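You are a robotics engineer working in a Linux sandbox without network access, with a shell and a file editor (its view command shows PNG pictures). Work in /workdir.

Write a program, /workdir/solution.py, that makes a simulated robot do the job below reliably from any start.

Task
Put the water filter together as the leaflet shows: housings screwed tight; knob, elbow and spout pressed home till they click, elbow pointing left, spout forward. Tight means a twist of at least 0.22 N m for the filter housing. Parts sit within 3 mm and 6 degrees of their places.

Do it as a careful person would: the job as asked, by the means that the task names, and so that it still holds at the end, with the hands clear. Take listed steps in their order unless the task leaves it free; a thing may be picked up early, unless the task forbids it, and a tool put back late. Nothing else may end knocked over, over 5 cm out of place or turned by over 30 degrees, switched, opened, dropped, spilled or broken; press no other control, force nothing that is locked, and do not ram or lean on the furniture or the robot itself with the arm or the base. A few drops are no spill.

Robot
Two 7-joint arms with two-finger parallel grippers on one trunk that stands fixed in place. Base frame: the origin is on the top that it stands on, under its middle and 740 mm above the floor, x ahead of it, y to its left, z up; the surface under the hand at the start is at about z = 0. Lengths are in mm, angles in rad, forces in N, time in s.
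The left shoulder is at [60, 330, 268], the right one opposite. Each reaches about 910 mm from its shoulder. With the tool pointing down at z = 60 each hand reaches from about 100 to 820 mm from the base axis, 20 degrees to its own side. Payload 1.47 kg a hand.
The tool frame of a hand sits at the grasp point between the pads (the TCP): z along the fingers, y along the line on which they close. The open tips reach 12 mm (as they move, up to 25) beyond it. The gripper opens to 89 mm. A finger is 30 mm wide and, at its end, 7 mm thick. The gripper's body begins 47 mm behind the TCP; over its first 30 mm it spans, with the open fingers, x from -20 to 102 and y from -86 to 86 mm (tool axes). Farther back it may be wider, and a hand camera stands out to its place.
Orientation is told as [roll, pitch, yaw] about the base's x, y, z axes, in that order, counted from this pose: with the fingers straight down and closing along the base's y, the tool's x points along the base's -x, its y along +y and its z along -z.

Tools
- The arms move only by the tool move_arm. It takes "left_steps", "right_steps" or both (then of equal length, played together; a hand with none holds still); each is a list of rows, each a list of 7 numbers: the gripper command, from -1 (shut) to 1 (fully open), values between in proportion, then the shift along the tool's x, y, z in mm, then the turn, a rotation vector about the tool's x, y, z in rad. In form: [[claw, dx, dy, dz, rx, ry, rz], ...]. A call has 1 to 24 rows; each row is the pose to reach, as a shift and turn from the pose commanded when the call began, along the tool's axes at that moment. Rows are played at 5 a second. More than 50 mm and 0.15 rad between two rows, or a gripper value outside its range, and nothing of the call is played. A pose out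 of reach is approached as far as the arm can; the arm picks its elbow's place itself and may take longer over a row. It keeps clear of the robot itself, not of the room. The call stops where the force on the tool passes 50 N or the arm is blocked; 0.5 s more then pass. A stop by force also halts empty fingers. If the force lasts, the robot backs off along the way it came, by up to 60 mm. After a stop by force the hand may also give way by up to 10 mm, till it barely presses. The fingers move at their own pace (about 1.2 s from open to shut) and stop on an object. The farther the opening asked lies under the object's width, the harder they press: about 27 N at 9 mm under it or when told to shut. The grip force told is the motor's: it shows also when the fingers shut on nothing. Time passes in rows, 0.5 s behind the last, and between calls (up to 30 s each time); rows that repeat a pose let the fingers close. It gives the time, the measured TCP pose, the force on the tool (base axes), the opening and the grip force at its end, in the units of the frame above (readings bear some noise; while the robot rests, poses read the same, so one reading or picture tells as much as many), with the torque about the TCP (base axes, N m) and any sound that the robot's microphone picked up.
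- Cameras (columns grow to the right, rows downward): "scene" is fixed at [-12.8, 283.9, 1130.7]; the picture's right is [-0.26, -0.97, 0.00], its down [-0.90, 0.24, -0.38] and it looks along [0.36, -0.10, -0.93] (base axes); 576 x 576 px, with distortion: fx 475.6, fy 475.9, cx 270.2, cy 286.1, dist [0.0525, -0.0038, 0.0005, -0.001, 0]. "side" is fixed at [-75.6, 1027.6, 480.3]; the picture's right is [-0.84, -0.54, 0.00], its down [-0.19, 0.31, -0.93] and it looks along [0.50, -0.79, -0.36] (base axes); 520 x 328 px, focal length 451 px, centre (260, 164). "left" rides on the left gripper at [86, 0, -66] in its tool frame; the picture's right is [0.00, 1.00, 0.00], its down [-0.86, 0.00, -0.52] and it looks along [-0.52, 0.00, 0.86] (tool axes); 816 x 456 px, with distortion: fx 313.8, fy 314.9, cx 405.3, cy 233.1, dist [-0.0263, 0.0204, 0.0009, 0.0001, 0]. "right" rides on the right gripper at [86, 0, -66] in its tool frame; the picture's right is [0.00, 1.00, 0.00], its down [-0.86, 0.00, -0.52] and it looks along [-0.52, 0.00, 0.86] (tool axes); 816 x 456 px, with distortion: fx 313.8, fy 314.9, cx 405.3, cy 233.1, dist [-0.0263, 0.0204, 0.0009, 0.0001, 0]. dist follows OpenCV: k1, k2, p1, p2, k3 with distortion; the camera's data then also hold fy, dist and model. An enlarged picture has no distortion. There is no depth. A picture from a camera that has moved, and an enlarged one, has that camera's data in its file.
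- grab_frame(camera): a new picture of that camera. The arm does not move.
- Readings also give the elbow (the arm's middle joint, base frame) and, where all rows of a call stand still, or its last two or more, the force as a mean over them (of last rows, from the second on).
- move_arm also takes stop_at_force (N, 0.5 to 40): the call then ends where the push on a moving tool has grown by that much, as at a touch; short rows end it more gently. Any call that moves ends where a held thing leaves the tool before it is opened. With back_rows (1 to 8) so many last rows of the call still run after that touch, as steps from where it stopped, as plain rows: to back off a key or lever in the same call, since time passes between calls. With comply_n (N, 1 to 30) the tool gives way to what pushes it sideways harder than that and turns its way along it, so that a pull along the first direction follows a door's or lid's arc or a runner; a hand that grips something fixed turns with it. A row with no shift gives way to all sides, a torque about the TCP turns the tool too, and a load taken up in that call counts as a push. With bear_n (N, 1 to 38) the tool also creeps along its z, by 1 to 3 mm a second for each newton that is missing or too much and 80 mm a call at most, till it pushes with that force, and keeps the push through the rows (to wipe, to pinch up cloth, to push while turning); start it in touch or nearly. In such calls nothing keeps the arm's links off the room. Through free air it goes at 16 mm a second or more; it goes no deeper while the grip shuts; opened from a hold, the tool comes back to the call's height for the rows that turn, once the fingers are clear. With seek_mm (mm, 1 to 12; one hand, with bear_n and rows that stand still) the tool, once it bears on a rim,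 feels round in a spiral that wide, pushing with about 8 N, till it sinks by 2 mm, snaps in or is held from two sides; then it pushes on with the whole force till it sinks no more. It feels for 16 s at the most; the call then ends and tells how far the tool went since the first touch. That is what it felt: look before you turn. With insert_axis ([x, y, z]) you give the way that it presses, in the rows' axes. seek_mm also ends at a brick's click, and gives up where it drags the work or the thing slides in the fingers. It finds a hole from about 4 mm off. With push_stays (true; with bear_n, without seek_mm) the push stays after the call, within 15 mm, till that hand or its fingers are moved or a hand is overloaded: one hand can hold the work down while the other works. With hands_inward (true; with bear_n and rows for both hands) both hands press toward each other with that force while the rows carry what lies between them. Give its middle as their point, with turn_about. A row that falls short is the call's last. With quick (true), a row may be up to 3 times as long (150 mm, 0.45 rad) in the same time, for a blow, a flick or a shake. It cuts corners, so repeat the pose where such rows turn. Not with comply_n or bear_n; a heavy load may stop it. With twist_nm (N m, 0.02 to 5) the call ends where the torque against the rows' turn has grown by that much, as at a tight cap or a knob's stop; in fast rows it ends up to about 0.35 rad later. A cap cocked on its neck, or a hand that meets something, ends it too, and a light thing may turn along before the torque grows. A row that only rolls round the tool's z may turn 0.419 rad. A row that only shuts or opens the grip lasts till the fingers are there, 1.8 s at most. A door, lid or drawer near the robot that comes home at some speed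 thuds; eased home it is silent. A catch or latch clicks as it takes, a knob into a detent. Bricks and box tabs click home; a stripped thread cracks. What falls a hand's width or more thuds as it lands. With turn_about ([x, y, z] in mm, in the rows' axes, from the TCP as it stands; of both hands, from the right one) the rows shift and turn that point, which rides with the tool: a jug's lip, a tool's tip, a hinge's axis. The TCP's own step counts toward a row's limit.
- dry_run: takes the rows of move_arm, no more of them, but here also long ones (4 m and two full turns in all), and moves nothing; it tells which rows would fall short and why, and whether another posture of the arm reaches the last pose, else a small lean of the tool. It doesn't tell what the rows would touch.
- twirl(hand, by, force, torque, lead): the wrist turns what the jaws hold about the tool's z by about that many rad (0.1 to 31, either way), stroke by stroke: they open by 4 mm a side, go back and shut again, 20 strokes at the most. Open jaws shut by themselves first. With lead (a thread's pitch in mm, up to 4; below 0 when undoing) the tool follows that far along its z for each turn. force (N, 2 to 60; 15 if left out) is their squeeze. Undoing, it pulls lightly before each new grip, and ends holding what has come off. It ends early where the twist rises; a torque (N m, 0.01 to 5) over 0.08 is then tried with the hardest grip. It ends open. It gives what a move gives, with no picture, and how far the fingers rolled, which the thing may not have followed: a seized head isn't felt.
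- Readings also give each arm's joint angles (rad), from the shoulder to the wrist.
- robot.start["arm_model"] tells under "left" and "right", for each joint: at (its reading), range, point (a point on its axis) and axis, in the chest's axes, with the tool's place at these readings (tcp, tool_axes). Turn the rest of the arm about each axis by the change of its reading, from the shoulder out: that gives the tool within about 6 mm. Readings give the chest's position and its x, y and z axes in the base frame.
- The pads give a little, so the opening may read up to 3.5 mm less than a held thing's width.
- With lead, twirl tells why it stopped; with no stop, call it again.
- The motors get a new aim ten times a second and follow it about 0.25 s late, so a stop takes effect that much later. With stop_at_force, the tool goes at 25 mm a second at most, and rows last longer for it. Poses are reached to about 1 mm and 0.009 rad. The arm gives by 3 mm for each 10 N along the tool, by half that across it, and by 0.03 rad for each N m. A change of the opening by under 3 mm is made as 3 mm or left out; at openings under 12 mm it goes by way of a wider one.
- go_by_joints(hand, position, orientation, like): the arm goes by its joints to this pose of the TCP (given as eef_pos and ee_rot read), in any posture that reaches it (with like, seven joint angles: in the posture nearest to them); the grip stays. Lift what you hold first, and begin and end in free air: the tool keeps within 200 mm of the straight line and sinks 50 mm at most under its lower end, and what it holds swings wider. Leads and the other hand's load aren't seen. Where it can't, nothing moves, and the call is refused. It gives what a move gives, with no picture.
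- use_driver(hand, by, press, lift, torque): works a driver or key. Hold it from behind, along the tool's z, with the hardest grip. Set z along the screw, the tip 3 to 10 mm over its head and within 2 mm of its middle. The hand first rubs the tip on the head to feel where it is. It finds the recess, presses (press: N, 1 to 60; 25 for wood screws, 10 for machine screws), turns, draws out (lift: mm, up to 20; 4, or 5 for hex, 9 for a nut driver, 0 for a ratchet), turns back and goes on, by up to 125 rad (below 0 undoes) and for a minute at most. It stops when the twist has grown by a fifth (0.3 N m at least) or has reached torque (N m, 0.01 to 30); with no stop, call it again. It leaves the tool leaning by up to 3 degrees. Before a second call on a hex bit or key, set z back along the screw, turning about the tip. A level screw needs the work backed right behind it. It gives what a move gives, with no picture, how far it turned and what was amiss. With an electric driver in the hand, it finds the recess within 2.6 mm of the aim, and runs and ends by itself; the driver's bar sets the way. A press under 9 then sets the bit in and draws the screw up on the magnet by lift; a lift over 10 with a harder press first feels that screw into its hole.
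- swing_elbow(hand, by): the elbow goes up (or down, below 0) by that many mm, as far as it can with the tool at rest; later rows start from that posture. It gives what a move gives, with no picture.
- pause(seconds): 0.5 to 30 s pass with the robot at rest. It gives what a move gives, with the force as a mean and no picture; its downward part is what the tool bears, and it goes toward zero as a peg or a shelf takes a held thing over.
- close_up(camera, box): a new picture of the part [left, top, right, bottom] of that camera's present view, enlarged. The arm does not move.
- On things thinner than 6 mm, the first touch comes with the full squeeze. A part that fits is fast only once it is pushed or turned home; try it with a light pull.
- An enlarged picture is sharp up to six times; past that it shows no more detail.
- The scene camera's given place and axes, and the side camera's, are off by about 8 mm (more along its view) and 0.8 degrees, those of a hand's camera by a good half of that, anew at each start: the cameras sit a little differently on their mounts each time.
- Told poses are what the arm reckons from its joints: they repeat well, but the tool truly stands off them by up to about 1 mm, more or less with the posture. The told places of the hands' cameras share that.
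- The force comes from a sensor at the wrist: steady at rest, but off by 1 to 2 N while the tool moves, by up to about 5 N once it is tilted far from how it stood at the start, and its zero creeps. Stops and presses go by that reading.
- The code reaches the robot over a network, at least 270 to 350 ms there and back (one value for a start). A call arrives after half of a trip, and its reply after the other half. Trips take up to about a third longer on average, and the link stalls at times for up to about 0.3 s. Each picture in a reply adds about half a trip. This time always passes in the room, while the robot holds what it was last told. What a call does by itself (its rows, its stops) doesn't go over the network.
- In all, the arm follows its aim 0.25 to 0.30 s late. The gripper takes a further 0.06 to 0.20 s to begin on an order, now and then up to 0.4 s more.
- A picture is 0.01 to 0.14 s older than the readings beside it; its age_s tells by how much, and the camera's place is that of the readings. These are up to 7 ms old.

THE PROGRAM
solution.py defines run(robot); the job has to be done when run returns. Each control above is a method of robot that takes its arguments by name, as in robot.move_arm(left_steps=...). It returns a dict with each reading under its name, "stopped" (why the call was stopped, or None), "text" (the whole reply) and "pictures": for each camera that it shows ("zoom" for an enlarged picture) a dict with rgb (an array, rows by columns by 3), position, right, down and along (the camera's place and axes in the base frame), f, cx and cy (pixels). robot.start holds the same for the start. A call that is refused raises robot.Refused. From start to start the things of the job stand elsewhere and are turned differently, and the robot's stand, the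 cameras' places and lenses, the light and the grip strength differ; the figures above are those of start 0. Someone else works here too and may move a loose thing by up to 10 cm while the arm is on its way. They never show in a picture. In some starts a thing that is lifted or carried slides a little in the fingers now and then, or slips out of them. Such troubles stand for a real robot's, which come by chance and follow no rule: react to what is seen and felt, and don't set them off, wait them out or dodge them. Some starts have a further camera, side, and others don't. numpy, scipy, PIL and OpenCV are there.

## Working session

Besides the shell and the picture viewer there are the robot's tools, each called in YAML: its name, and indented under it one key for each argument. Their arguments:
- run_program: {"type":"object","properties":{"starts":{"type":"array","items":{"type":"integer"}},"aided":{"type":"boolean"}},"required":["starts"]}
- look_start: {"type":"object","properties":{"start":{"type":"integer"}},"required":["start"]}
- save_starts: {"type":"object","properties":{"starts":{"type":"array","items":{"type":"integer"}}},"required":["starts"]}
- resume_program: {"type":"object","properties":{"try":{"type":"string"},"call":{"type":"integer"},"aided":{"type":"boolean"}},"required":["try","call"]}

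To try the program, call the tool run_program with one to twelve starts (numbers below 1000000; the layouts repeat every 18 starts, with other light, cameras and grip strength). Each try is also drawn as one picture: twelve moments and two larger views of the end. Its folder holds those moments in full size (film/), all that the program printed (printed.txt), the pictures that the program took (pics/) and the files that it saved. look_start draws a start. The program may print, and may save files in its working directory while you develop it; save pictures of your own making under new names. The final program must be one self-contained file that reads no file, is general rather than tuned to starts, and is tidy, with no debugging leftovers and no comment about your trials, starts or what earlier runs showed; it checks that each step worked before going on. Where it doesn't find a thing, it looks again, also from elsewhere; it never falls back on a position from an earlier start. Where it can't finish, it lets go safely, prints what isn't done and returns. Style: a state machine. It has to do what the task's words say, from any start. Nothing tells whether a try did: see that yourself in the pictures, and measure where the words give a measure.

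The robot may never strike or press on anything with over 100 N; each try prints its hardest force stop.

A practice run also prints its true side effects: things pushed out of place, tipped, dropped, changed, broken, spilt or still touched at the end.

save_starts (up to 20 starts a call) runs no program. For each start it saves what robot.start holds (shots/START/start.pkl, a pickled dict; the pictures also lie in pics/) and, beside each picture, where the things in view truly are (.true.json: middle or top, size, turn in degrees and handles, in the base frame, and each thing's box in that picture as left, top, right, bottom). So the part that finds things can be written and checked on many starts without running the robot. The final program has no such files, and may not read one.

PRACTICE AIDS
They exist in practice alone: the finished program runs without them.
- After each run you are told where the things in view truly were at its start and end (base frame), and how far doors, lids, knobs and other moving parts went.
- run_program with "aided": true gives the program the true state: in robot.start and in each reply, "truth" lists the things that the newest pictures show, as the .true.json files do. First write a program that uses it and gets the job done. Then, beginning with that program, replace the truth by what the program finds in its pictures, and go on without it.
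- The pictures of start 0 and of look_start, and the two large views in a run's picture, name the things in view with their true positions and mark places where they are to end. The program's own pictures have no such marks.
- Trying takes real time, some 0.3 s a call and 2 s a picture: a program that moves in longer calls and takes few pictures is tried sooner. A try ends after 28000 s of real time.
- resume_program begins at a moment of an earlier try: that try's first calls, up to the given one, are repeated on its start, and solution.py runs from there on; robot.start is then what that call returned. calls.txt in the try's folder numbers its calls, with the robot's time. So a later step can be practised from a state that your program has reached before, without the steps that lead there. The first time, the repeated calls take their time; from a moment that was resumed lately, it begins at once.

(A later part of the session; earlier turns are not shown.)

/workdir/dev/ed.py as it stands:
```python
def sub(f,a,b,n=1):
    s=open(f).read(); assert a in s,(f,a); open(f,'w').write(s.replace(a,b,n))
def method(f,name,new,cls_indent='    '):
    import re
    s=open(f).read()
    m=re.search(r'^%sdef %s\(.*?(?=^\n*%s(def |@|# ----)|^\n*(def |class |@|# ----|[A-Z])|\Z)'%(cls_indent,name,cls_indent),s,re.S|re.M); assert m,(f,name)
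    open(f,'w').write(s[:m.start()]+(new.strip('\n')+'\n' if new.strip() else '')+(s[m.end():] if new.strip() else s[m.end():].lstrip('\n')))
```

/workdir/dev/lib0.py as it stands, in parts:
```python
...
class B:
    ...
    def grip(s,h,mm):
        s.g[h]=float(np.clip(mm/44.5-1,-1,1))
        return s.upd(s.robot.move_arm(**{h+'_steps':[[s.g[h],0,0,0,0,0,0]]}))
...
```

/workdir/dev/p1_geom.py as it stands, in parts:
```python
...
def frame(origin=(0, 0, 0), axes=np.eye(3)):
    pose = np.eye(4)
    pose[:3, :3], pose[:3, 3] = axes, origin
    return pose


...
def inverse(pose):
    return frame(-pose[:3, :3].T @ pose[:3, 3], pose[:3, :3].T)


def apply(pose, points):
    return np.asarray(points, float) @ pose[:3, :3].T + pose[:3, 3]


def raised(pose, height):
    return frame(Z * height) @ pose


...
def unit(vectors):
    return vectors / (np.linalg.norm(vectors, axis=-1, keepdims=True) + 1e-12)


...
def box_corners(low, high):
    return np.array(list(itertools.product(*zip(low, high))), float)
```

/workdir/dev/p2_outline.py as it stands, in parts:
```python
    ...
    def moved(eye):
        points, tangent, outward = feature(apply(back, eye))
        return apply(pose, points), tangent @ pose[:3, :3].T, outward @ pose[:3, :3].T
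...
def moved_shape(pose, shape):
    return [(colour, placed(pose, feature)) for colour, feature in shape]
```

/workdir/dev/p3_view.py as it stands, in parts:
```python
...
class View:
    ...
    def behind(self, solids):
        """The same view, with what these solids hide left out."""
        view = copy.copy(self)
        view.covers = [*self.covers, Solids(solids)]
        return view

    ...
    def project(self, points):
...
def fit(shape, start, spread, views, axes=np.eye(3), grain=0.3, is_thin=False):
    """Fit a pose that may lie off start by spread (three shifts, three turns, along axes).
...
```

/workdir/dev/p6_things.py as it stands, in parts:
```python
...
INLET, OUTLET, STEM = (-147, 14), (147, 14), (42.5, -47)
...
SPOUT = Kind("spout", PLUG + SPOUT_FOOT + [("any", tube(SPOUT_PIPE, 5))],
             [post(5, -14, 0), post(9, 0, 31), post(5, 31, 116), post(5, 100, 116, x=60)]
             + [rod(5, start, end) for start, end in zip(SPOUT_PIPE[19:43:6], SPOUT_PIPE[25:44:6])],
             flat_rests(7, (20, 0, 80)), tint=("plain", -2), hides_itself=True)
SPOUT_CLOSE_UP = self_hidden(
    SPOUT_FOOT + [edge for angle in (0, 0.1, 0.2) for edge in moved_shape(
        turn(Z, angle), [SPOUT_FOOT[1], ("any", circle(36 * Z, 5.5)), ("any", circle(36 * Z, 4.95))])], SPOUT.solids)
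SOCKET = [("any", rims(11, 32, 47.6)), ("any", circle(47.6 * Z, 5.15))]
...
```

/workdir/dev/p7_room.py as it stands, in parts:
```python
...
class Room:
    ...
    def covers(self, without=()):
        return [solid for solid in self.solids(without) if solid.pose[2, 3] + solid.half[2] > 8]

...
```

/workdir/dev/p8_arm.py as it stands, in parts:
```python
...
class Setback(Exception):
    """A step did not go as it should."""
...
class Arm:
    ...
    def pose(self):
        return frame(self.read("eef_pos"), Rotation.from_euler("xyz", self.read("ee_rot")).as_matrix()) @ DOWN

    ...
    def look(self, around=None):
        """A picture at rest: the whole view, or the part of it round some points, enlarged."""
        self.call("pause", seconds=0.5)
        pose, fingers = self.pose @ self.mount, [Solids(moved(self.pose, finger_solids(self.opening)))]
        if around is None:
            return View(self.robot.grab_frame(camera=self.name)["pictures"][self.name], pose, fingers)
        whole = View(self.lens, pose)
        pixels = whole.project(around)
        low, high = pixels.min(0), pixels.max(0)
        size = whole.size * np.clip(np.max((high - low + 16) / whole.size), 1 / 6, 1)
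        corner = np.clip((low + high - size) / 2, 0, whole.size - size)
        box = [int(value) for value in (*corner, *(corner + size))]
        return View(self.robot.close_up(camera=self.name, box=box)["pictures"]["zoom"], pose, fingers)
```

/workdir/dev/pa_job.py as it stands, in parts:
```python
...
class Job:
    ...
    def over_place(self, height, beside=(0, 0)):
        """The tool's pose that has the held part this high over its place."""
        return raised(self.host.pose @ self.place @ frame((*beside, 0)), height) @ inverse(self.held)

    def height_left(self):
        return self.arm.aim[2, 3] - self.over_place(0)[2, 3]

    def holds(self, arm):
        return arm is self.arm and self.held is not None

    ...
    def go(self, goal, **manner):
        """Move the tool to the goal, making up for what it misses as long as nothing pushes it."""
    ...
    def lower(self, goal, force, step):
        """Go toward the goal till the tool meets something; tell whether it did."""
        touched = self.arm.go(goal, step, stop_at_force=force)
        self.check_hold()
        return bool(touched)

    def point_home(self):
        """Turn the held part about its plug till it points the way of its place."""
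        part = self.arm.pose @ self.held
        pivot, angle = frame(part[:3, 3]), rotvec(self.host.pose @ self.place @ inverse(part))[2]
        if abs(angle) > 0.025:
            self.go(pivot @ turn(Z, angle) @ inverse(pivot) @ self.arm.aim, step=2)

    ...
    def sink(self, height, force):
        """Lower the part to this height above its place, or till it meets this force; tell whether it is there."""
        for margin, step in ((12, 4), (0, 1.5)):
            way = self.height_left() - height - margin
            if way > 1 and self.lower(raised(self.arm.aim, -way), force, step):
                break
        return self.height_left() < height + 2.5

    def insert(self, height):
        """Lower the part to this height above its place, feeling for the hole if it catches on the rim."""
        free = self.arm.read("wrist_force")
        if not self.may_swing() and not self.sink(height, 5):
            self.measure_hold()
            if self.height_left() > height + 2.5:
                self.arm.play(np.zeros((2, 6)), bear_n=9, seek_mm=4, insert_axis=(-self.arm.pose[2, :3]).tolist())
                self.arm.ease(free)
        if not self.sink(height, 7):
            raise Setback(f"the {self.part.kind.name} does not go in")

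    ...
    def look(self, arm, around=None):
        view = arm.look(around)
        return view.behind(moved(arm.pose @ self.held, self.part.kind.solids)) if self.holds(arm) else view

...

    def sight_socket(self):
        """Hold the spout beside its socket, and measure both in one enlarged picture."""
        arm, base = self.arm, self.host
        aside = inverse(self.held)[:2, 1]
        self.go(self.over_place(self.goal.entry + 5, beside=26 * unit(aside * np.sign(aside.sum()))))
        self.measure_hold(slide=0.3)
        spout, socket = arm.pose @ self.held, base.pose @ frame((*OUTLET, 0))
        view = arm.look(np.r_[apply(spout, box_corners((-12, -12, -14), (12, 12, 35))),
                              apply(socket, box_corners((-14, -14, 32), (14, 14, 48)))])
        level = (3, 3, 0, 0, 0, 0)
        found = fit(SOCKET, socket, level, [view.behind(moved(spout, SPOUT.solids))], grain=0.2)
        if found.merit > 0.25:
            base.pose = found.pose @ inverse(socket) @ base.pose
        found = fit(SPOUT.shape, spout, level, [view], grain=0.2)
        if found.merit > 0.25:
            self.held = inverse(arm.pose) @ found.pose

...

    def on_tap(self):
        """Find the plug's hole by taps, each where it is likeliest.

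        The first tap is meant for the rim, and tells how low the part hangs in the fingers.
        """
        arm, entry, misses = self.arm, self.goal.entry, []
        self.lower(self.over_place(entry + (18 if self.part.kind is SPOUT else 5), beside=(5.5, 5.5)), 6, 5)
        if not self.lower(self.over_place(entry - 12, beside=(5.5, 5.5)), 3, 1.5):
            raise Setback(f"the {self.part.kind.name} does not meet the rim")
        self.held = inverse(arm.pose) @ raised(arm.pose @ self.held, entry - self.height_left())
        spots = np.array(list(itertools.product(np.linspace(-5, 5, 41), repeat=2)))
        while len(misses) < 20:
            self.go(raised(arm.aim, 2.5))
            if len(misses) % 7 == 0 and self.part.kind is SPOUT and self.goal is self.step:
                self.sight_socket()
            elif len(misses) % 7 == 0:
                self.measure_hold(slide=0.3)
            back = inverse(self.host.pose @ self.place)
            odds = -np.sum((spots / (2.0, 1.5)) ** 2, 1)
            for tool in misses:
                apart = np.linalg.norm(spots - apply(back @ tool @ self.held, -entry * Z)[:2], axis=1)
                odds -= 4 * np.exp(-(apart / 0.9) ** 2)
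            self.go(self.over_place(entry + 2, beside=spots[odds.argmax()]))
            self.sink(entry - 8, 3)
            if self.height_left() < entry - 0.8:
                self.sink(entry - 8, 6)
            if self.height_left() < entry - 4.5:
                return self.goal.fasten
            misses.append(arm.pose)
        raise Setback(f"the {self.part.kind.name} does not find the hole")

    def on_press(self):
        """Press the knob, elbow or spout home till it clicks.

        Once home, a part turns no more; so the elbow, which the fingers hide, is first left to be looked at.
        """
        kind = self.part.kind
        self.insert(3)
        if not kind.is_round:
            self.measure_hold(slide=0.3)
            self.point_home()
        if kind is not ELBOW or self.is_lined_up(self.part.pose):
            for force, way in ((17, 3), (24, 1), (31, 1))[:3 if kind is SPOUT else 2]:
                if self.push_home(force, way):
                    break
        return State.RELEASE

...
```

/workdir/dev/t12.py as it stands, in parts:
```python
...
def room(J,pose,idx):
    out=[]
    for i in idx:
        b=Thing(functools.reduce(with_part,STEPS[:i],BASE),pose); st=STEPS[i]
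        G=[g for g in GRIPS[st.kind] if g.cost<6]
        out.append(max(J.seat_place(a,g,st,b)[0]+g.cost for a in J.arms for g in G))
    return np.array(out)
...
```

View /workdir/pics/a.png

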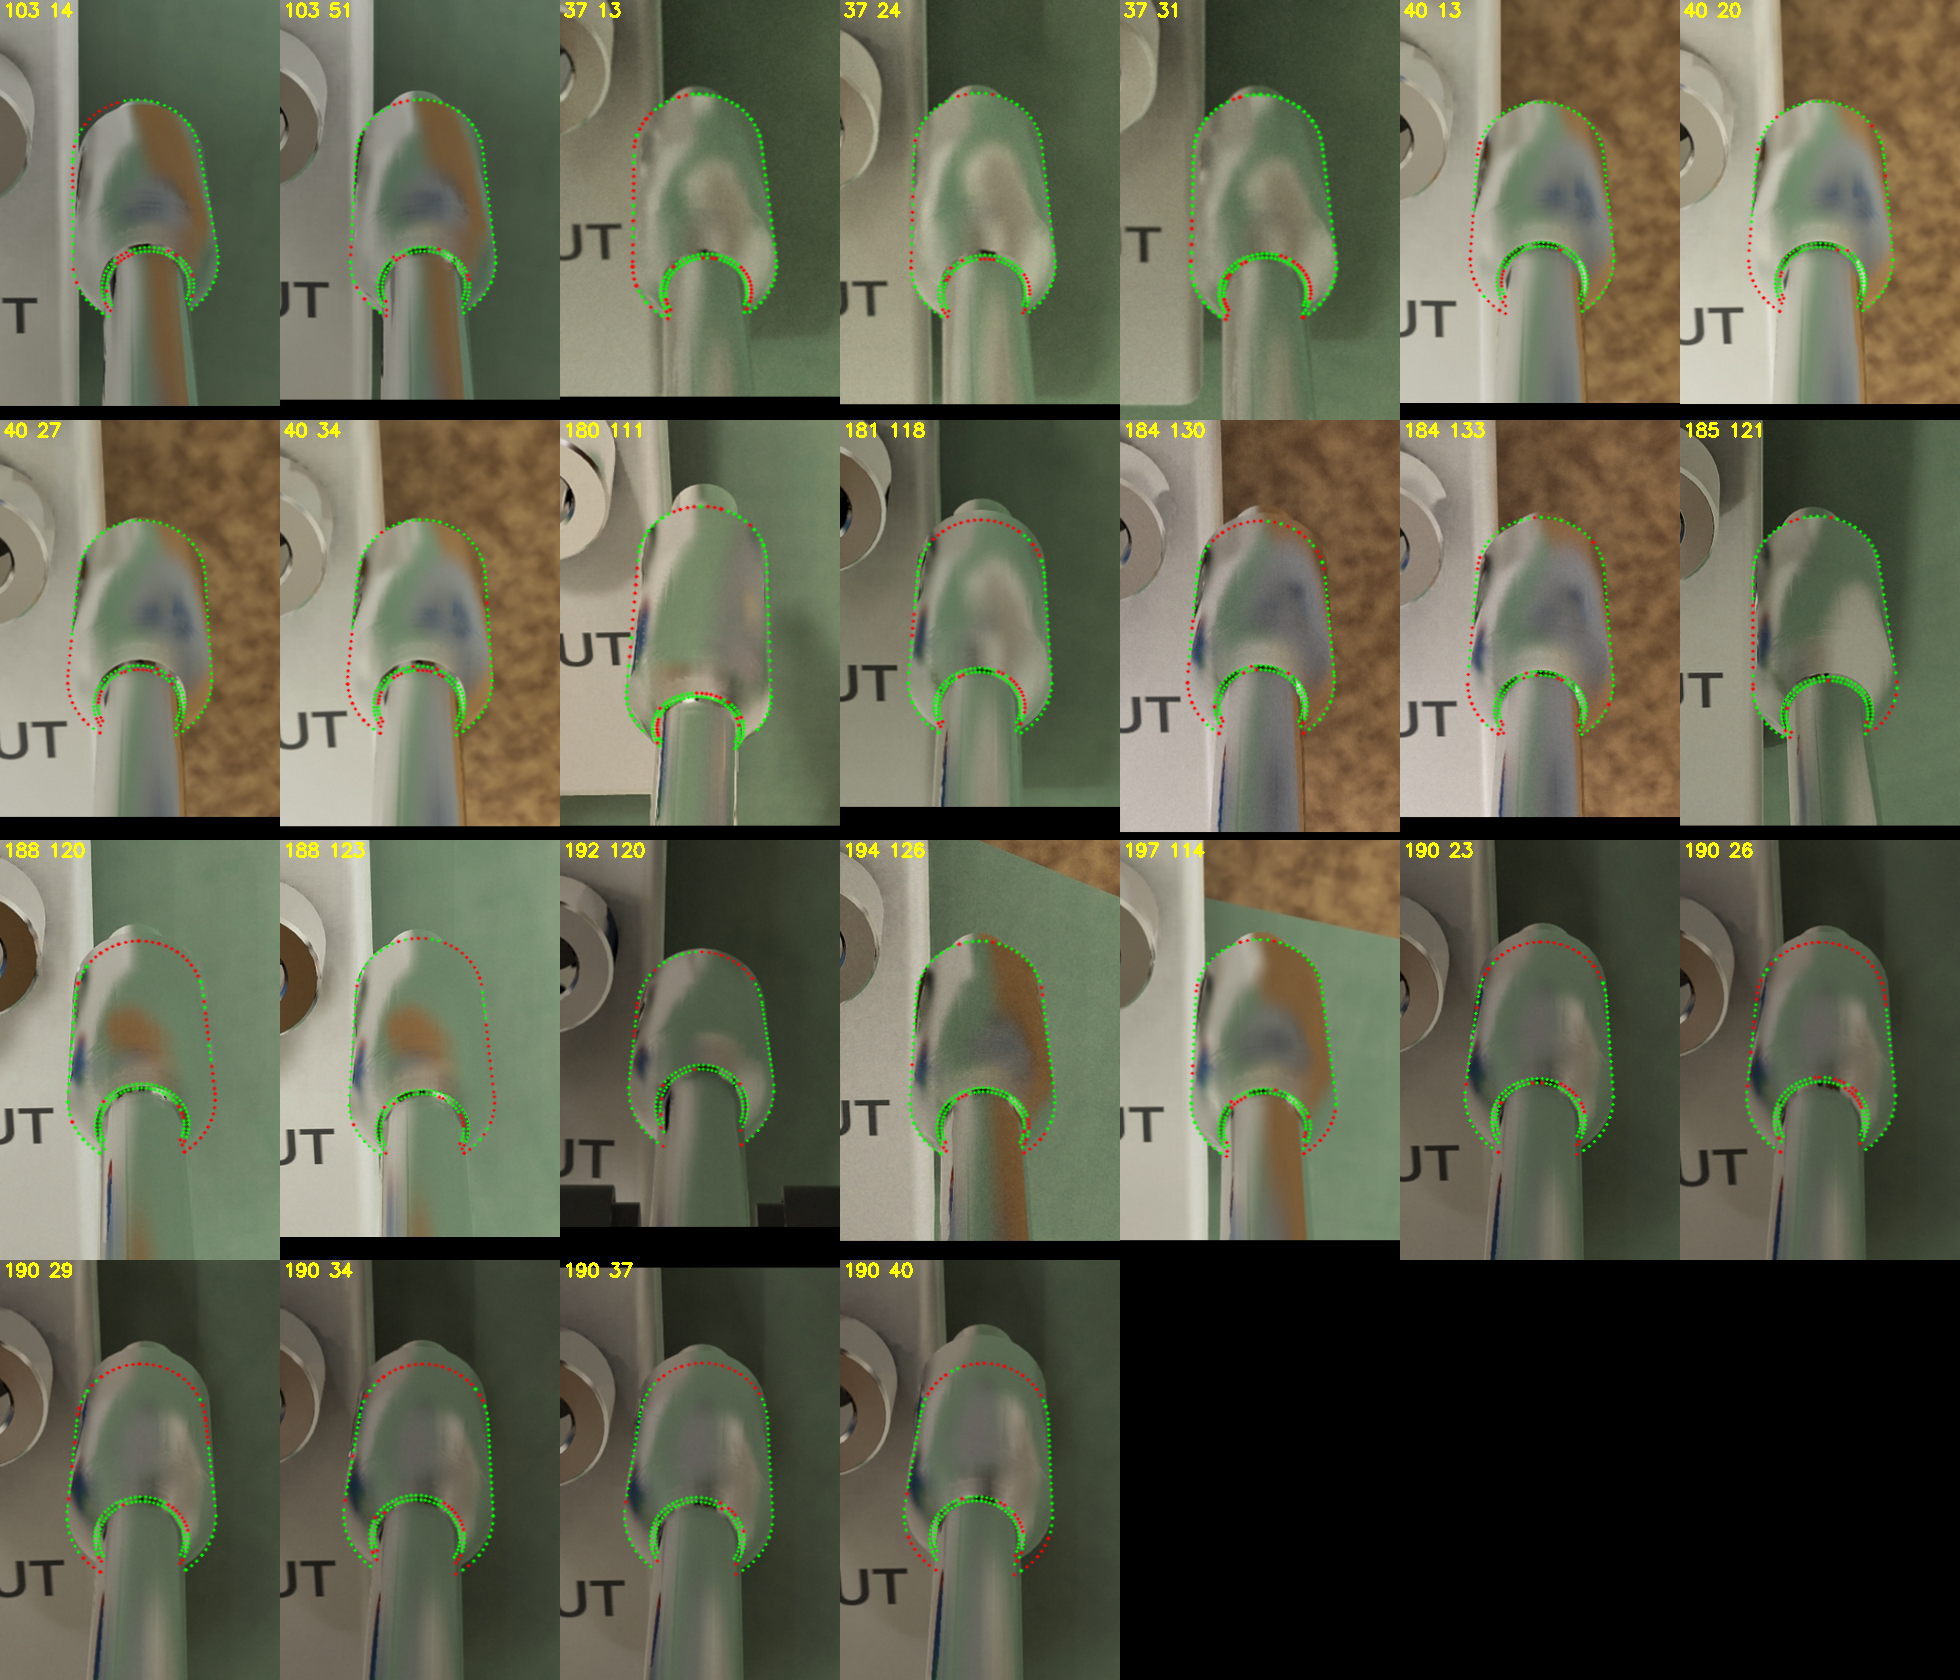

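```bash
cd /workdir/dev; python3 - <<'EOF'
from ed import *
J='pa_job.py'
method(J,'measure_hold','''
    def fit_held(self, shape, view, spread, drop=0.0, **manner):
        """Fit the held part's pose; it may have slid across, along and down from the pinch, or turned about it."""
        pinch, closing = frame(self.grip.point), self.arm.pose[:3, 1]
        level = unit(np.cross(closing, Z))
        found = fit(moved_shape(inverse(pinch), shape), raised(self.arm.pose @ self.held @ pinch, -drop), spread,
                    [view.behind(self.room.covers())], np.c_[level, closing, np.cross(level, closing)], **manner)
        return replace(found, pose=found.pose @ inverse(pinch))

    def measure_hold(self, slide=6.0):
        """See how the part sits in the fingers; it may have slid or swung between them."""
        kind, part = self.part.kind, self.arm.pose @ self.held
        view = self.arm.look(np.r_[apply(part, kind.skin), apply(raised(part, -12), kind.skin)])
        twist = 0 if kind.is_round else 0.08
        found = self.fit_held(kind.shape, view, (4, 1.5, slide, 0.04, 0.1, twist))
        for drop in (0, 14) if found.merit < 0.45 and slide > 1 else ():
            other = self.fit_held(kind.shape, view, (7, 1.5, 10, 0.04, 0.35, twist), drop)
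            if other.merit > max(0.45, found.merit + 0.15) and other.count > found.count:
                found = other
        if found.merit > 0.17 and found.count > 15:
            self.held = inverse(self.arm.pose) @ found.pose
        if kind is SPOUT:
            self.measure_swing()

    def measure_swing(self, also=()):
        """See from the spout's foot how it has swung; return the enlarged view, which shows these points too."""
        view = self.arm.look([*apply(self.arm.pose @ self.held, box_corners((-22, -12, -10), (22, 12, 40))), *also])
        found = self.fit_held(SPOUT_CLOSE_UP, view, (0, 2.5, 0, 0, 0.2, 0), grain=0.25, is_thin=True)
        if found.merit > 0.4:
            self.held = inverse(self.arm.pose) @ found.pose
        return view
''')
method(J,'sight_socket','''
    def sight_socket(self):
        """Hold the spout beside its socket, and measure both in one enlarged picture."""
        base, aside = self.host, inverse(self.held)[:2, 1]
        self.go(self.over_place(self.goal.entry + 5, beside=26 * unit(aside * np.sign(aside.sum()))))
        socket = base.pose @ frame((*OUTLET, 0))
        view = self.measure_swing(also=apply(socket, box_corners((-14, -14, 32), (14, 14, 48))))
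        view = view.behind(moved(self.arm.pose @ self.held, SPOUT.solids))
        found = fit(SOCKET, socket, (3, 3, 0, 0, 0, 0), [view], grain=0.2)
        if found.merit > 0.25:
            base.pose = found.pose @ inverse(socket) @ base.pose
''')
method(J,'on_tap','''
    def on_tap(self):
        """Find the plug's hole by taps, each where it is likeliest.

        The first tap is meant for the rim, and tells how low the part hangs in the fingers.
        """
        arm, kind, entry, misses = self.arm, self.part.kind, self.goal.entry, []
        self.lower(self.over_place(entry + (18 if kind is SPOUT else 5), beside=(5.5, 5.5)), 6, 5)
        if not self.lower(self.over_place(entry - 12, beside=(5.5, 5.5)), 3, 1.5):
            raise Setback(f"the {kind.name} does not meet the rim")
        spots = np.array(list(itertools.product(np.linspace(-5, 5, 41), repeat=2)))
        while len(misses) < 20:
            if not misses or self.height_left() > entry + 1:
                self.held = inverse(arm.pose) @ raised(arm.pose @ self.held, entry - self.height_left())
            self.go(raised(arm.aim, 3))
            if len(misses) % 5 == 0 and kind is SPOUT and self.goal is self.step:
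                self.sight_socket()
            elif len(misses) % 5 == 0:
                self.measure_hold(slide=0.3)
            odds = -np.sum((spots / (2.0, 1.5)) ** 2, 1)
            for miss in misses:
                odds -= 4 * np.exp(-np.sum((spots - self.tip_offset(miss)) ** 2, 1) / 0.8)
            self.go(self.over_place(entry + 2.5, beside=spots[odds.argmax()]))
            self.sink(entry - 8, 3)
            if self.height_left() < entry - 0.8:
                self.sink(entry - 8, 6)
            if self.height_left() < entry - 4.5:
                self.measure_hold(slide=0.3)
                if np.linalg.norm(self.tip_offset(arm.pose)) > 8:
                    raise Setback(f"the {kind.name} has gone down beside the hole")
                return self.goal.fasten
            misses.append(arm.pose)
        raise Setback(f"the {kind.name} does not find the hole")
''')
sub(J,'''    def holds(self''','''    def tip_offset(self, tool):
        """How far the held part's tip is beside its hole with the tool at this pose."""
        return apply(inverse(self.host.pose @ self.place) @ tool @ self.held, -self.goal.entry * Z)[:2]

    def holds(self''')
sub(J,'''        if not kind.is_round:
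            self.measure_hold(slide=0.3)
            self.point_home()
''','''        if not kind.is_round:
            self.point_home()
''')
sub('p8_arm.py','pixels = whole.project(around)','pixels = whole.project(np.array(around))')
EOF
cat t32.py; cat t33.py; for c in 108:346 77:108 159:294 40:203 61:487; do s=${c%:*}; grep -a -B7 "no room to take" ../runs/027_start$s/log.txt | grep -a "closely" | tail -1 | cut -c1-200; done
```

```text
def diag(run,n):
    job=ck(run,'%s_CHOOSE'%n); kind=job.step.kind
    for part in job.room.all(kind):
        others=job.room.solids(without=[part])
        print(run,n,kind.name,part.middle.round(),'z-axis',part.pose[:3,2],'low %.1f'%(part.skin[:,2].min()-job.room.floor_height(part.middle)),'gap %.0f'%Solids(job.room.covers(without=[part])).gap(part.skin))
        job.failures.clear()
        picks=[(*job.rate_pick(arm,g,part,others),arm,g) for arm in job.arms for g in GRIPS[kind]]
        picks=sorted([p for p in picks if p[0]>-np.inf],key=lambda p:-p[0])
        print('  picks',[(p[2].name[0],GRIPS[kind].index(p[3]),round(p[0])) for p in picks])
        for m,pose,arm,g in picks[:3]:
            print('   ',arm.name,GRIPS[kind].index(g),[(len(ch),round(max(-99,job.best_destination(arm,g,part,ch)[0]))) for ch in job.destinations(part,arm)])
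for a in sys.argv[1:]: diag('027_start'+a.split(':')[0],a.split(':')[1])
def why(job,part):
    kind=part.kind; owner=[('fix',s) for s in job.room.fixtures]+[(t.kind.name,s) for t in job.room.things if t is not part for s in t.solids]
    def worst(pts):
        return min(((round(Solids([s]).gap(pts),1),n) for n,s in owner))
    print(kind.name,part.middle.round(),[(t.kind.name,t.middle.round().tolist()) for t in job.room.things if t is not part and np.linalg.norm(t.middle-part.middle)<130])
    for i,g in enumerate(GRIPS[kind]):
        best=None
        for P in spins(kind,part.pose):
            T=P@g.tool
            if T[2,2]>-.05 or abs(T[2,1]-g.tool[2,1])>.35: continue
            f=worst(apply(T,np.r_[finger_skin(g.width+SPARE),finger_skin(g.width)])); h=worst(apply(T,hand_skin(g.width+SPARE)))
            L=[a.linkage.solve([T,backed(T,g.way_out(kind)),raised(T,110)])[1].min() for a in job.arms]
            sc=min(h[0]/10,max(L))
            if best is None or sc>best[0]: best=(sc,i,'down %.2f'%-T[2,2],f,h,np.round(L,2))
        if best: print('  ',*best[1:])
for a in sys.argv[1:]:
    job=ck('027_start'+a.split(':')[0],a.split(':')[1]+'_CHOOSE')
    for part in job.room.all(job.step.kind): why(job,part)
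     closely 25 elbow True [ 327.3 -219.4   17. ] [ -94.1    2.7 -170.6] -> [ 330.8 -221.2   16.5] [ -89.4    1.  -178.3] true [ 321. -229.   13.] y12.0 t90 d[ 1.3 -0.4  3.4]
     closely 17 spout True [ 178.5 -588.2    5. ] [ 89.5  -0.1 179.3] -> [ 178.7 -567.9    4. ] [ 91.6   0.9 177.9] true [ 467. -695.   10.] y14.0 t87 d[-314.   195.8   -8.3]
     closely 34 housing True [ 704.8 -645.    29.8] [ 59.8  89.8 140. ] -> [ 706.2 -645.    28.2] [ 49.5  89.8 130.2] true [ 714. -593.   28.] y-9.0 t90 d[ 0.7 -0.2  0.3]
     closely 47 knob True [ 209.2 -428.5    6.4] [ 3.1 -5.6 -0. ] -> [ 209.6 -427.8    5.3] [ 2.7 -5.3 -0.1] true [ 209. -428.   13.] y-177.0 t0 d[-0.2 -0.2  1.2]
     closely 21 elbow True [ 351.5 -118.7    9.5] [-83.    7.2  29. ] -> [ 352.9 -119.2    9.7] [-82.4   8.5  31.7] true [352. -97.  21.] y-146.0 t169 d[  4.2 -10.9 -11.6]
```

```bash
cd /workdir/dev; ls; cat b.sh; wc -l p*.py; cat pa_job.py | sed -n 1,420p
```

```text
b.sh
bak
bak2
ck.sh
dbg.py
e1.py
e10.py
e2.py
e3.py
e4.py
e5.py
e6.py
e7.py
e8.py
e9.py
e_common.py
ed.py
fing.py
k.sh
kin.py
lg.sh
lib0.py
m9l.npy
m9lt.npy
m9r.npy
m9rt.npy
mont.py
mounts.pkl
off.py
p1_geom.py
p2_outline.py
p3_view.py
p4_solids.py
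p5_hand.py
p6_things.py
p7_room.py
p8_arm.py
p9_plan.py
pa_job.py
s1.py
sh.py
t1.py
t10.py
t11.py
t12.py
t13.py
t14.py
t15.py
t16.py
t17.py
t18.py
t19.py
t2.py
t20.py
t21.py
t22.py
t23.py
t24.py
t25.py
t26.py
t27.py
t28.py
t29.py
t3.py
t30.py
t31.py
t32.py
t33.py
t34.py
t35.py
t36.py
t37.py
t38.py
t39.py
t4.py
t40.py
t41.py
t42.py
t43.py
t44.py
t45.py
t5.py
t6.py
t7.py
t8.py
t9.py
tp.py
util.py
x1.py
x2.py
x3.py
x4.py
x5.py
#!/bin/bash
# build solution.py ; "b.sh final" leaves the debug wrapper out
cd /workdir/dev
if [ "$1" = final ]; then cat $(LC_ALL=C ls p[0-9a-z]_*.py) > ../solution.py; else cat $(LC_ALL=C ls p[0-9a-z]_*.py) dbg.py $@ > ../solution.py; fi
python3 -m py_compile ../solution.py && wc -l ../solution.py; rm -rf ../__pycache__
    70 p1_geom.py
   119 p2_outline.py
   286 p3_view.py
   108 p4_solids.py
    62 p5_hand.py
   171 p6_things.py
   199 p7_room.py
   234 p8_arm.py
   130 p9_plan.py
   811 pa_job.py
  2190 total


# --------------------------------------------------------------------------------------
# The job
# --------------------------------------------------------------------------------------


class State(enum.Enum):
    CALIBRATE, SURVEY, MAKE_ROOM, INSPECT, CHOOSE, APPROACH, GRIP, DRAG, CARRY, ALIGN, TAP, PRESS = range(12)
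    TAMP, DROP, SLIDE, SCREW, SET_DOWN, RELEASE, VERIFY, RECOVER, GIVE_UP, PARK, DONE = range(12, 23)


@dataclass(eq=False)
class Goal:
    """Where a part is to go, in the frame of its host: the filter, a holder or the floor."""

    kind: Kind
    places: list            # any of them will do
    entry: float            # how far above its place the part first meets the host
    fasten: State
    stop: float = 0.0       # how far above its place the hand brings it


def step(kind, seat, entry, fasten, stop=0.0):
    return Goal(kind, spins(kind, seat), entry, fasten, stop)


STEPS = [
    step(KNOB, frame((*STEM, 36)), 10, State.PRESS),
    *(step(SEAL, frame((*port, 32)), 30, State.DROP, stop=14) for port in PORTS.values()),
    *(step(CARTRIDGES[name], frame((*port, 46)), 16, State.SLIDE) for name, port in PORTS.items()),
    *(step(HOUSING, frame((*port, 36.5)), 95.5, State.SCREW) for port in PORTS.values()),
    step(ELBOW, frame((*INLET, 48)) @ turn(Z, np.pi), 14, State.PRESS),
    step(SPOUT, frame((*OUTLET, 48)) @ turn(Z, -np.pi / 2), 14, State.PRESS),
]

# Where the left hand's camera looks over the table from: x, y, z, yaw, slant; the right one's are mirrored.
STATIONS = [(300, 680, 430, 1.5, 0.3), (300, 600, 430, 1.5, 0.3), (380, 500, 430, 1.5, 0.6),
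            (380, 100, 430, 1.0, 0.3), (440, 300, 430, 0.0, 0.6), (380, 200, 430, -1.0, 0.3)]
FURTHER_STATIONS = [(240, 520, 380, 0.5, 0.3), (420, 600, 380, 0.0, 0.5), (420, 400, 400, -0.3, 0.0),
                    (280, 150, 380, -0.5, 0.3), (400, 40, 400, -0.4, 0.5)]

# The ways by which the bare base may be slid to make room for the hand; the short ones first.
SHIFTS = [0 * X] + [way * turn(Z, np.pi + angle)[:3, 0]
                    for way in (20, 30, 38) for angle in (0, 0.8, -0.8, 1.6, -1.6, 2.4, -2.4, 3.1)]


def with_part(assembly, done):
    """The filter once a step is done."""
    seat = done.places[0]
    return replace(assembly, edges=assembly.edges + moved_shape(seat, done.kind.edges if done.kind is not SEAL else []),
                   solids=assembly.solids + moved(seat, done.kind.solids))


def station_pose(arm, x, y, z, yaw, slant):
    return looking_from((x, y * arm.side, z), yaw * arm.side, slant)


def looking_from(eye, yaw, slant):
    """The tool's pose that has the camera at the eye and the fingers slanting toward the heading yaw."""
    return frame(eye) @ turn(Z, yaw + np.pi) @ turn(Y, slant) @ DOWN @ frame(-CAMERA_MOUNT[:3, 3])


class Job:
    MOST_SETBACKS = 12      # in one step
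    TIGHT = 0.45            # N m
    LEAD = 0.48             # mm that a housing sinks for a rad

    def __init__(self, robot):
        readings = dict(robot.start)
        self.robot = robot
        self.sounds = []            # of the push fits, in this step
        places = [picture["position"] for name, picture in readings["pictures"].items() if name in ("scene", "side")]
        cameras = [post(60, z - 60, z + 60, x, y) for x, y, z in places]
        self.arms = [Arm(robot, name, readings, self.sounds, cameras) for name in ("left", "right")]
        self.room = Room([post(70, 0, 330, *arm.linkage.shoulder[:2]) for arm in self.arms] + cameras)
        self.steps = list(STEPS)    # those still to do
        self.setbacks = 0           # in this step
        self.failures = collections.Counter()       # of each arm and grip, in this step
        self.is_tight = False       # whether this step's housing was felt to be
        self.misfits = 0            # how often the part has failed to go in since it was picked up
        self.trouble = None         # where something last went wrong
        self.shift = None           # by which the base is slid, once that is decided
        self.arm = self.arms[0]     # the arm at work
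        self.part = self.grip = None
        self.held = None            # the held part's pose in the tool's frame
        self.host = self.goal = None
        self.place = None           # the one of the goal's places that was chosen

    def run(self, state=State.CALIBRATE):
        while state is not State.DONE:
            try:
                state = getattr(self, "on_" + state.name.lower())()
            except (Setback, self.robot.Refused) as setback:
                print(f"{state.name.lower()}: {setback}")
                state = {State.GIVE_UP: State.PARK, State.PARK: State.DONE}.get(state, State.RECOVER)
                self.setbacks += 1
                self.failures[self.arm, self.grip] += 1

    # ---- What is known ----

    @property
    def step(self):
        return self.steps[0]

    @property
    def seat(self):
        return self.room.base.pose @ self.step.places[0]

    def is_base_known(self):
        return self.room.base is not None and self.room.base.is_sure

    def offsets(self, pose):
        """How far a part stands beside its seat, how far above it, and by what angle it leans or points astray."""
        offset = inverse(self.seat) @ pose
        angle = np.arccos(min(offset[2, 2], 1)) if self.step.kind.is_round else abs(rotvec(offset)[2])
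        return np.hypot(*offset[:2, 3]), offset[2, 3], angle

    def is_placed(self, pose):
        beside, above, angle = self.offsets(pose)
        return beside < 2.8 and abs(above) < (4 if self.step.fasten is State.PRESS else 2.8) and angle < 0.09

    def is_fastened(self):
        if self.step.fasten is State.PRESS:
            return self.sounds[-1:] in (["snap"], ["click"])
        return self.is_tight or self.step.fasten is not State.SCREW

    def has_entered(self, pose):
        """Whether the fitting already guides a part at this pose."""
        beside, above, _ = self.offsets(pose)
        return self.step.kind is not SEAL and beside < 4 and -5 < above < self.step.entry - 4 and pose[2, 2] > 0.99

    def is_lined_up(self, pose):
        """Whether a part at this pose only needs pressing home."""
        leeway = min(0.03 + 0.008 * self.setbacks, 0.07)
        return self.has_entered(pose) and (self.step.kind.is_round or self.offsets(pose)[2] < leeway)

    def may_swing(self):
        """Whether the held part would swing between the fingers if it were slid about on a rim."""
        return self.part.kind is SPOUT or self.grip.point[0] != 0

    def over_place(self, height, beside=(0, 0)):
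        """The tool's pose that has the held part this high over its place."""
        return raised(self.host.pose @ self.place @ frame((*beside, 0)), height) @ inverse(self.held)

    def height_left(self):
        return self.arm.aim[2, 3] - self.over_place(0)[2, 3]

    def tip_offset(self, tool):
        """How far the held part's tip is beside its hole with the tool at this pose."""
        return apply(inverse(self.host.pose @ self.place) @ tool @ self.held, -self.goal.entry * Z)[:2]

    def holds(self, arm):
        return arm is self.arm and self.held is not None

    def has_lost_part(self):
        return self.held is not None and abs(self.arm.opening - self.grip.width) > 4

    def obstacles(self, arm, solids):
        """What an arm has to keep clear of: these solids and the other arm, out of the way."""
        return Solids(solids + [solid for other in self.arms if other is not arm for solid in other.solids(other.parked)])

    def riding_points(self, arm):
        points = hand_skin(round(arm.opening))
        return np.r_[points, apply(self.held, self.part.kind.skin)] if self.holds(arm) else points

    # ---- Planning ----

    def penalty(self, arm, grip):
        return 4 * self.failures[arm, grip] ** 2

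    def rate_pick(self, arm, grip, part, others):
        """The merit of taking a part from among the other solids, and the part's pose that goes with it."""
        places, sights = spins(part.kind, part.pose), part.skin[::5]
        merit, index = best_place(arm, part.kind, grip, places, self.obstacles(arm, others), lambda _: sights, 110)
        return merit - self.penalty(arm, grip), places[index or 0]

    def rate_put(self, arm, grip, host, goal, others):
        """The merit of bringing a part to a goal among the other solids, and the place that goes with it."""
        places = [raised(host.pose @ place, goal.stop) for place in goal.places]
        obstacles = self.obstacles(arm, others + off_axis(host.solids, places[0]))
        marks = apply(host.pose, np.reshape(host.kind.marks, (-1, 3)))
        stroke = STROKE if goal.fasten is State.SCREW and grip.is_straight else 0.0
        merit, index = best_place(arm, goal.kind, grip, places, obstacles,
                                  lambda place: marks if len(marks) else place[None, :3, 3],
                                  goal.entry + 55 - goal.stop, stroke)
        return merit, goal.places[index or 0]

    def ways_to_fit(self, base, goal, others):
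        """The arms and grips that have room to do a step on the filter."""
        choice = [grip for grip in GRIPS[goal.kind] if grip.is_straight or goal.fasten is not State.SCREW]
        return ((arm, grip) for grip in choice for arm in self.arms
                if grip.cost < 10 and self.rate_put(arm, grip, base, goal, others)[0] > -np.inf)

    def ways_to_finish(self, part):
        """The options for a part that stands in its fitting; a push fit that is lined up is best tamped."""
        kind = part.kind
        choice = [grip for grip in GRIPS[kind] if grip.is_straight or kind is not HOUSING]
        if self.is_lined_up(part.pose):
            choice += TAMPS.get(kind, [])
        for arm, grip in itertools.product(self.arms, choice):
            merit, place = self.best_destination(arm, grip, part, [(self.room.base, self.step)])[:2]
            upright = self.room.base.pose @ place if kind.is_round else levelled(part.pose)
            yield (merit - self.penalty(arm, grip) + 12 * (grip.width == 0),
                   arm, grip, part, frame(part.pose[:3, 3], upright[:3, :3]))

    def has_room(self, pose):
        """Whether every step could be done with the base at this pose; a part in a holder has to come straight."""
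        base, others = Thing(BASE, pose), self.room.fixed_solids()
        for goal in self.steps:
            parts = self.room.all(goal.kind) if goal.kind in HOLDERS else []
            if not any(all(self.rate_pick(arm, grip, part, others)[0] > -np.inf for part in parts)
                       for arm, grip in self.ways_to_fit(base, goal, others)):
                return False
            base.kind = with_part(base.kind, goal)
        return True

    def destinations(self, part, arm):
        """Lists of hosts and goals for a part: its seat, then places from which it can be taken better."""
        kind, base = part.kind, self.room.base
        yield [(base, self.step)]
        others = self.room.solids(without=[part])
        ways = list(self.ways_to_fit(base, self.step, self.room.solids(without=[part, base])))

        def is_handy(pose):
            return any(self.rate_pick(*way, Thing(kind, pose), others)[0] > -np.inf for way in ways)

        if kind in HOLDERS:
            yield [(holder, Goal(kind, places, 14, State.SLIDE)) for holder in self.room.free_holders(part)
                   if (places := [turn(Z, yaw) for yaw in all_round(8) if is_handy(holder.pose @ turn(Z, yaw))])]
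        fitters = [fitter for fitter, _ in ways] or [arm]
        spots = self.room.free_spots(part, {arm, arm if arm in fitters else fitters[0]})
        for rest in kind.rests:
            if rest[2, 2] > -0.5:
                places = [frame(spot) @ turn(Z, yaw) @ place for spot in spots for yaw in all_round(12)
                          for place in spins(kind, rest, 1 if rest[2, 2] > 0.5 else 2)]
                yield [(Thing(FLOOR, frame()), Goal(kind, places, 0, State.SET_DOWN))] if places else []

    def best_destination(self, arm, grip, part, choice):
        rated = [(*self.rate_put(arm, grip, host, goal, self.room.solids(without=[part, host])), host, goal)
                 for host, goal in choice]
        return max(rated, key=lambda entry: entry[0], default=[-np.inf])

    def take_up(self, options):
        """Settle on the best option that an arm can get to: (merit, arm, grip, part, the part's pose).

        Tell whether there is any.
        """
        for merit, arm, grip, part, pose in sorted(options, key=lambda option: -option[0])[:8]:
            angles, leeway = arm.linkage.solve(grip.lookout(part.kind, pose))
            routes = arm.routes(arm.parked, angles[0], self.obstacles(arm, self.room.solids()), hand_skin(89))
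            if merit > -np.inf and leeway[0] > 0 and any(routes):
                self.change_to(arm)
                self.grip, self.part, part.pose = grip, part, pose
                return True
        return False

    # ---- Moving ----

    def change_to(self, arm):
        if arm is not self.arm:
            self.park(self.arm)
            self.arm = arm

    def travel(self, arm, goal):
        others = [solid for other in self.arms if other is not arm for solid in other.solids()]
        arm.travel(goal, Solids(self.room.solids() + others), self.riding_points(arm))
        self.check_hold()

    def park(self, arm):
        if distance(arm.pose, arm.parking) > 10:
            self.travel(arm, arm.parking)

    def go(self, goal, **manner):
        """Move the tool to the goal, making up for what it misses as long as nothing pushes it."""
        arm = self.arm
        for _ in range(3):
            if stopped := arm.go(goal, **manner):
                raise Setback(stopped)
            self.check_hold()
            if distance(arm.pose, goal) < (3 if self.held is None else 8):
                return
            if np.linalg.norm(arm.read("wrist_force")) > 10:
                break
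            arm.aim = arm.pose
        if distance(arm.pose, goal) > 8:
            raise Setback(f"the {arm.name} arm falls short")

    def lower(self, goal, force, step):
        """Go toward the goal till the tool meets something; tell whether it did."""
        touched = self.arm.go(goal, step, stop_at_force=force)
        self.check_hold()
        return bool(touched)

    def point_home(self):
        """Turn the held part about its plug till it points the way of its place."""
        part = self.arm.pose @ self.held
        pivot, angle = frame(part[:3, 3]), rotvec(self.host.pose @ self.place @ inverse(part))[2]
        if abs(angle) > 0.025:
            self.go(pivot @ turn(Z, angle) @ inverse(pivot) @ self.arm.aim, step=2)

    def check_hold(self):
        if self.has_lost_part():
            raise Setback(f"the {self.part.kind.name} is not in the fingers")

    def carry(self, destinations):
        """Bring the part high over the first destination that has room for it."""
        for choice in destinations:
            merit, *chosen = self.best_destination(self.arm, self.grip, self.part, choice)
            if merit > -np.inf:
                self.place, self.host, self.goal = chosen
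                return self.travel(self.arm, self.over_place(self.goal.entry + 55))
        raise Setback(f"there is no room for the {self.part.kind.name}")

    def sink(self, height, force):
        """Lower the part to this height above its place, or till it meets this force; tell whether it is there."""
        for margin, step in ((12, 4), (0, 1.5)):
            way = self.height_left() - height - margin
            if way > 1 and self.lower(raised(self.arm.aim, -way), force, step):
                break
        return self.height_left() < height + 2.5

    def insert(self, height):
        """Lower the part to this height above its place, feeling for the hole if it catches on the rim."""
        free = self.arm.read("wrist_force")
        if not self.may_swing() and not self.sink(height, 5):
            self.measure_hold()
            if self.height_left() > height + 2.5:
                self.arm.play(np.zeros((2, 6)), bear_n=9, seek_mm=4, insert_axis=(-self.arm.pose[2, :3]).tolist())
                self.arm.ease(free)
        if not self.sink(height, 7):
            raise Setback(f"the {self.part.kind.name} does not go in")

    def push_home(self, force, way):
        """Push down over this way with this force at the most, and ease off; tell whether the part has clicked."""
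        free = self.arm.read("wrist_force")
        self.lower(raised(self.arm.aim, -way - 0.6 * force), force, 1.2)
        self.arm.ease(free)
        return self.is_fastened()

    def tighten(self, zero):
        """Turn on in small steps; tell whether the twist has reached the measure."""
        self.arm.call("pause", self.arm.aim, seconds=0.5)
        for _ in range(14):
            if self.arm.read("torque")[2] - zero > self.TIGHT:
                return True
            self.arm.play([(0, 0, 0, 0, 0, 0.025)] * 3)
        return False

    def let_go(self):
        """Open the fingers and draw them back off the part."""
        if self.held is not None and not self.has_lost_part():
            self.room.put(self.part, self.arm.pose @ self.held)
        self.held = None
        if self.arm.opening < self.grip.width + SPARE - 2:
            self.arm.set_opening(self.grip.width + SPARE)
        self.go(backed(self.arm.aim, self.grip.way_out(self.part.kind)), step=12)

    # ---- Looking ----

    def look(self, arm, around=None):
        view = arm.look(around)
        return view.behind(moved(arm.pose @ self.held, self.part.kind.solids)) if self.holds(arm) else view

    def look_round(self, point, height, around=None):
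        """Views of a point from up to three sides, by the arm that has the most room there."""
        covers = Solids([solid for solid in self.room.solids() if Solids([solid]).gap(point[None]) > 20])

        def poses_for(arm):
            obstacles, sides, poses = self.obstacles(arm, self.room.solids()), [], []
            for rise, lean, yaw in itertools.product((0, 60, 120), (-0.5, -0.2, 0.3), all_round(12)):
                side = -np.tan(lean) * turn(Z, yaw)[:3, 0]
                eye = point + (height + rise) * (Z + side)
                if all(unit(side) @ other < 0.1 for other in sides) and not covers.hides(eye, point[None])[0]:
                    pose = looking_from(eye, yaw, lean + 0.75 * CAMERA_SLANT)
                    angles, leeway = arm.linkage.solve(pose)
                    if leeway[0] > 0.1 and arm.gaps(angles, obstacles, self.riding_points(arm))[0] > 25:
                        sides.append(unit(side))
                        poses.append(pose)
            return poses[:3]

        choice = [self.arm] if self.held is not None else sorted(self.arms, key=lambda arm: -arm.side * point[1])
        arm, poses = max(((arm, poses_for(arm)) for arm in choice), key=lambda entry: min(len(entry[1]), 2))
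        self.change_to(arm)
        return self.look_from(arm, poses, around)

    def look_from(self, arm, poses, around=None):
        """Views from those of the poses that the arm can get to."""
        views = []
        for pose in poses:
            with contextlib.suppress(NoWay):
                self.travel(arm, pose)
                if not self.holds(arm) and arm.opening < 50:
                    arm.set_opening(FULL_OPENING)
                views.append(self.look(arm, around))
        return views

    def find_again(self, thing, view, spread, least=0.33):
        """Refine a thing's pose from a close view; what is hardly in view and cannot roll off stays as it was known."""
        found = fit_middle(thing.kind, thing.pose, spread, [view.behind(self.room.covers(without=[thing]))])
        if thing is self.room.base and found.expected < 100 and found.count < 40:
            return
        if thing is self.part and self.has_entered(thing.pose) and found.expected < 40:
            return
        if found.merit < least or found.pose[:3, 2] @ thing.pose[:3, 2] < 0:
            self.room.mistrust(thing)
            self.trouble = thing.middle
            raise Setback(f"the {thing.kind.name} is not where it was")
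        thing.pose = found.pose

    def find_host(self, way):
        """Look at what is to take the part; it may be off by this way."""
        host = self.host
        if host.kind is HOLDER:
            view = self.look(self.arm, box_corners(host.skin.min(0) - 15, host.skin.max(0) + 15))
            self.find_again(host, view, (way, way, 2, 0, 0, 0), least=0.2)
        elif host.kind is not FLOOR:
            host.pose = levelled(host.pose)
            self.find_again(host, self.look(self.arm), (way, way, 2, 0.01, 0.01, way / 200), least=0.3)
```

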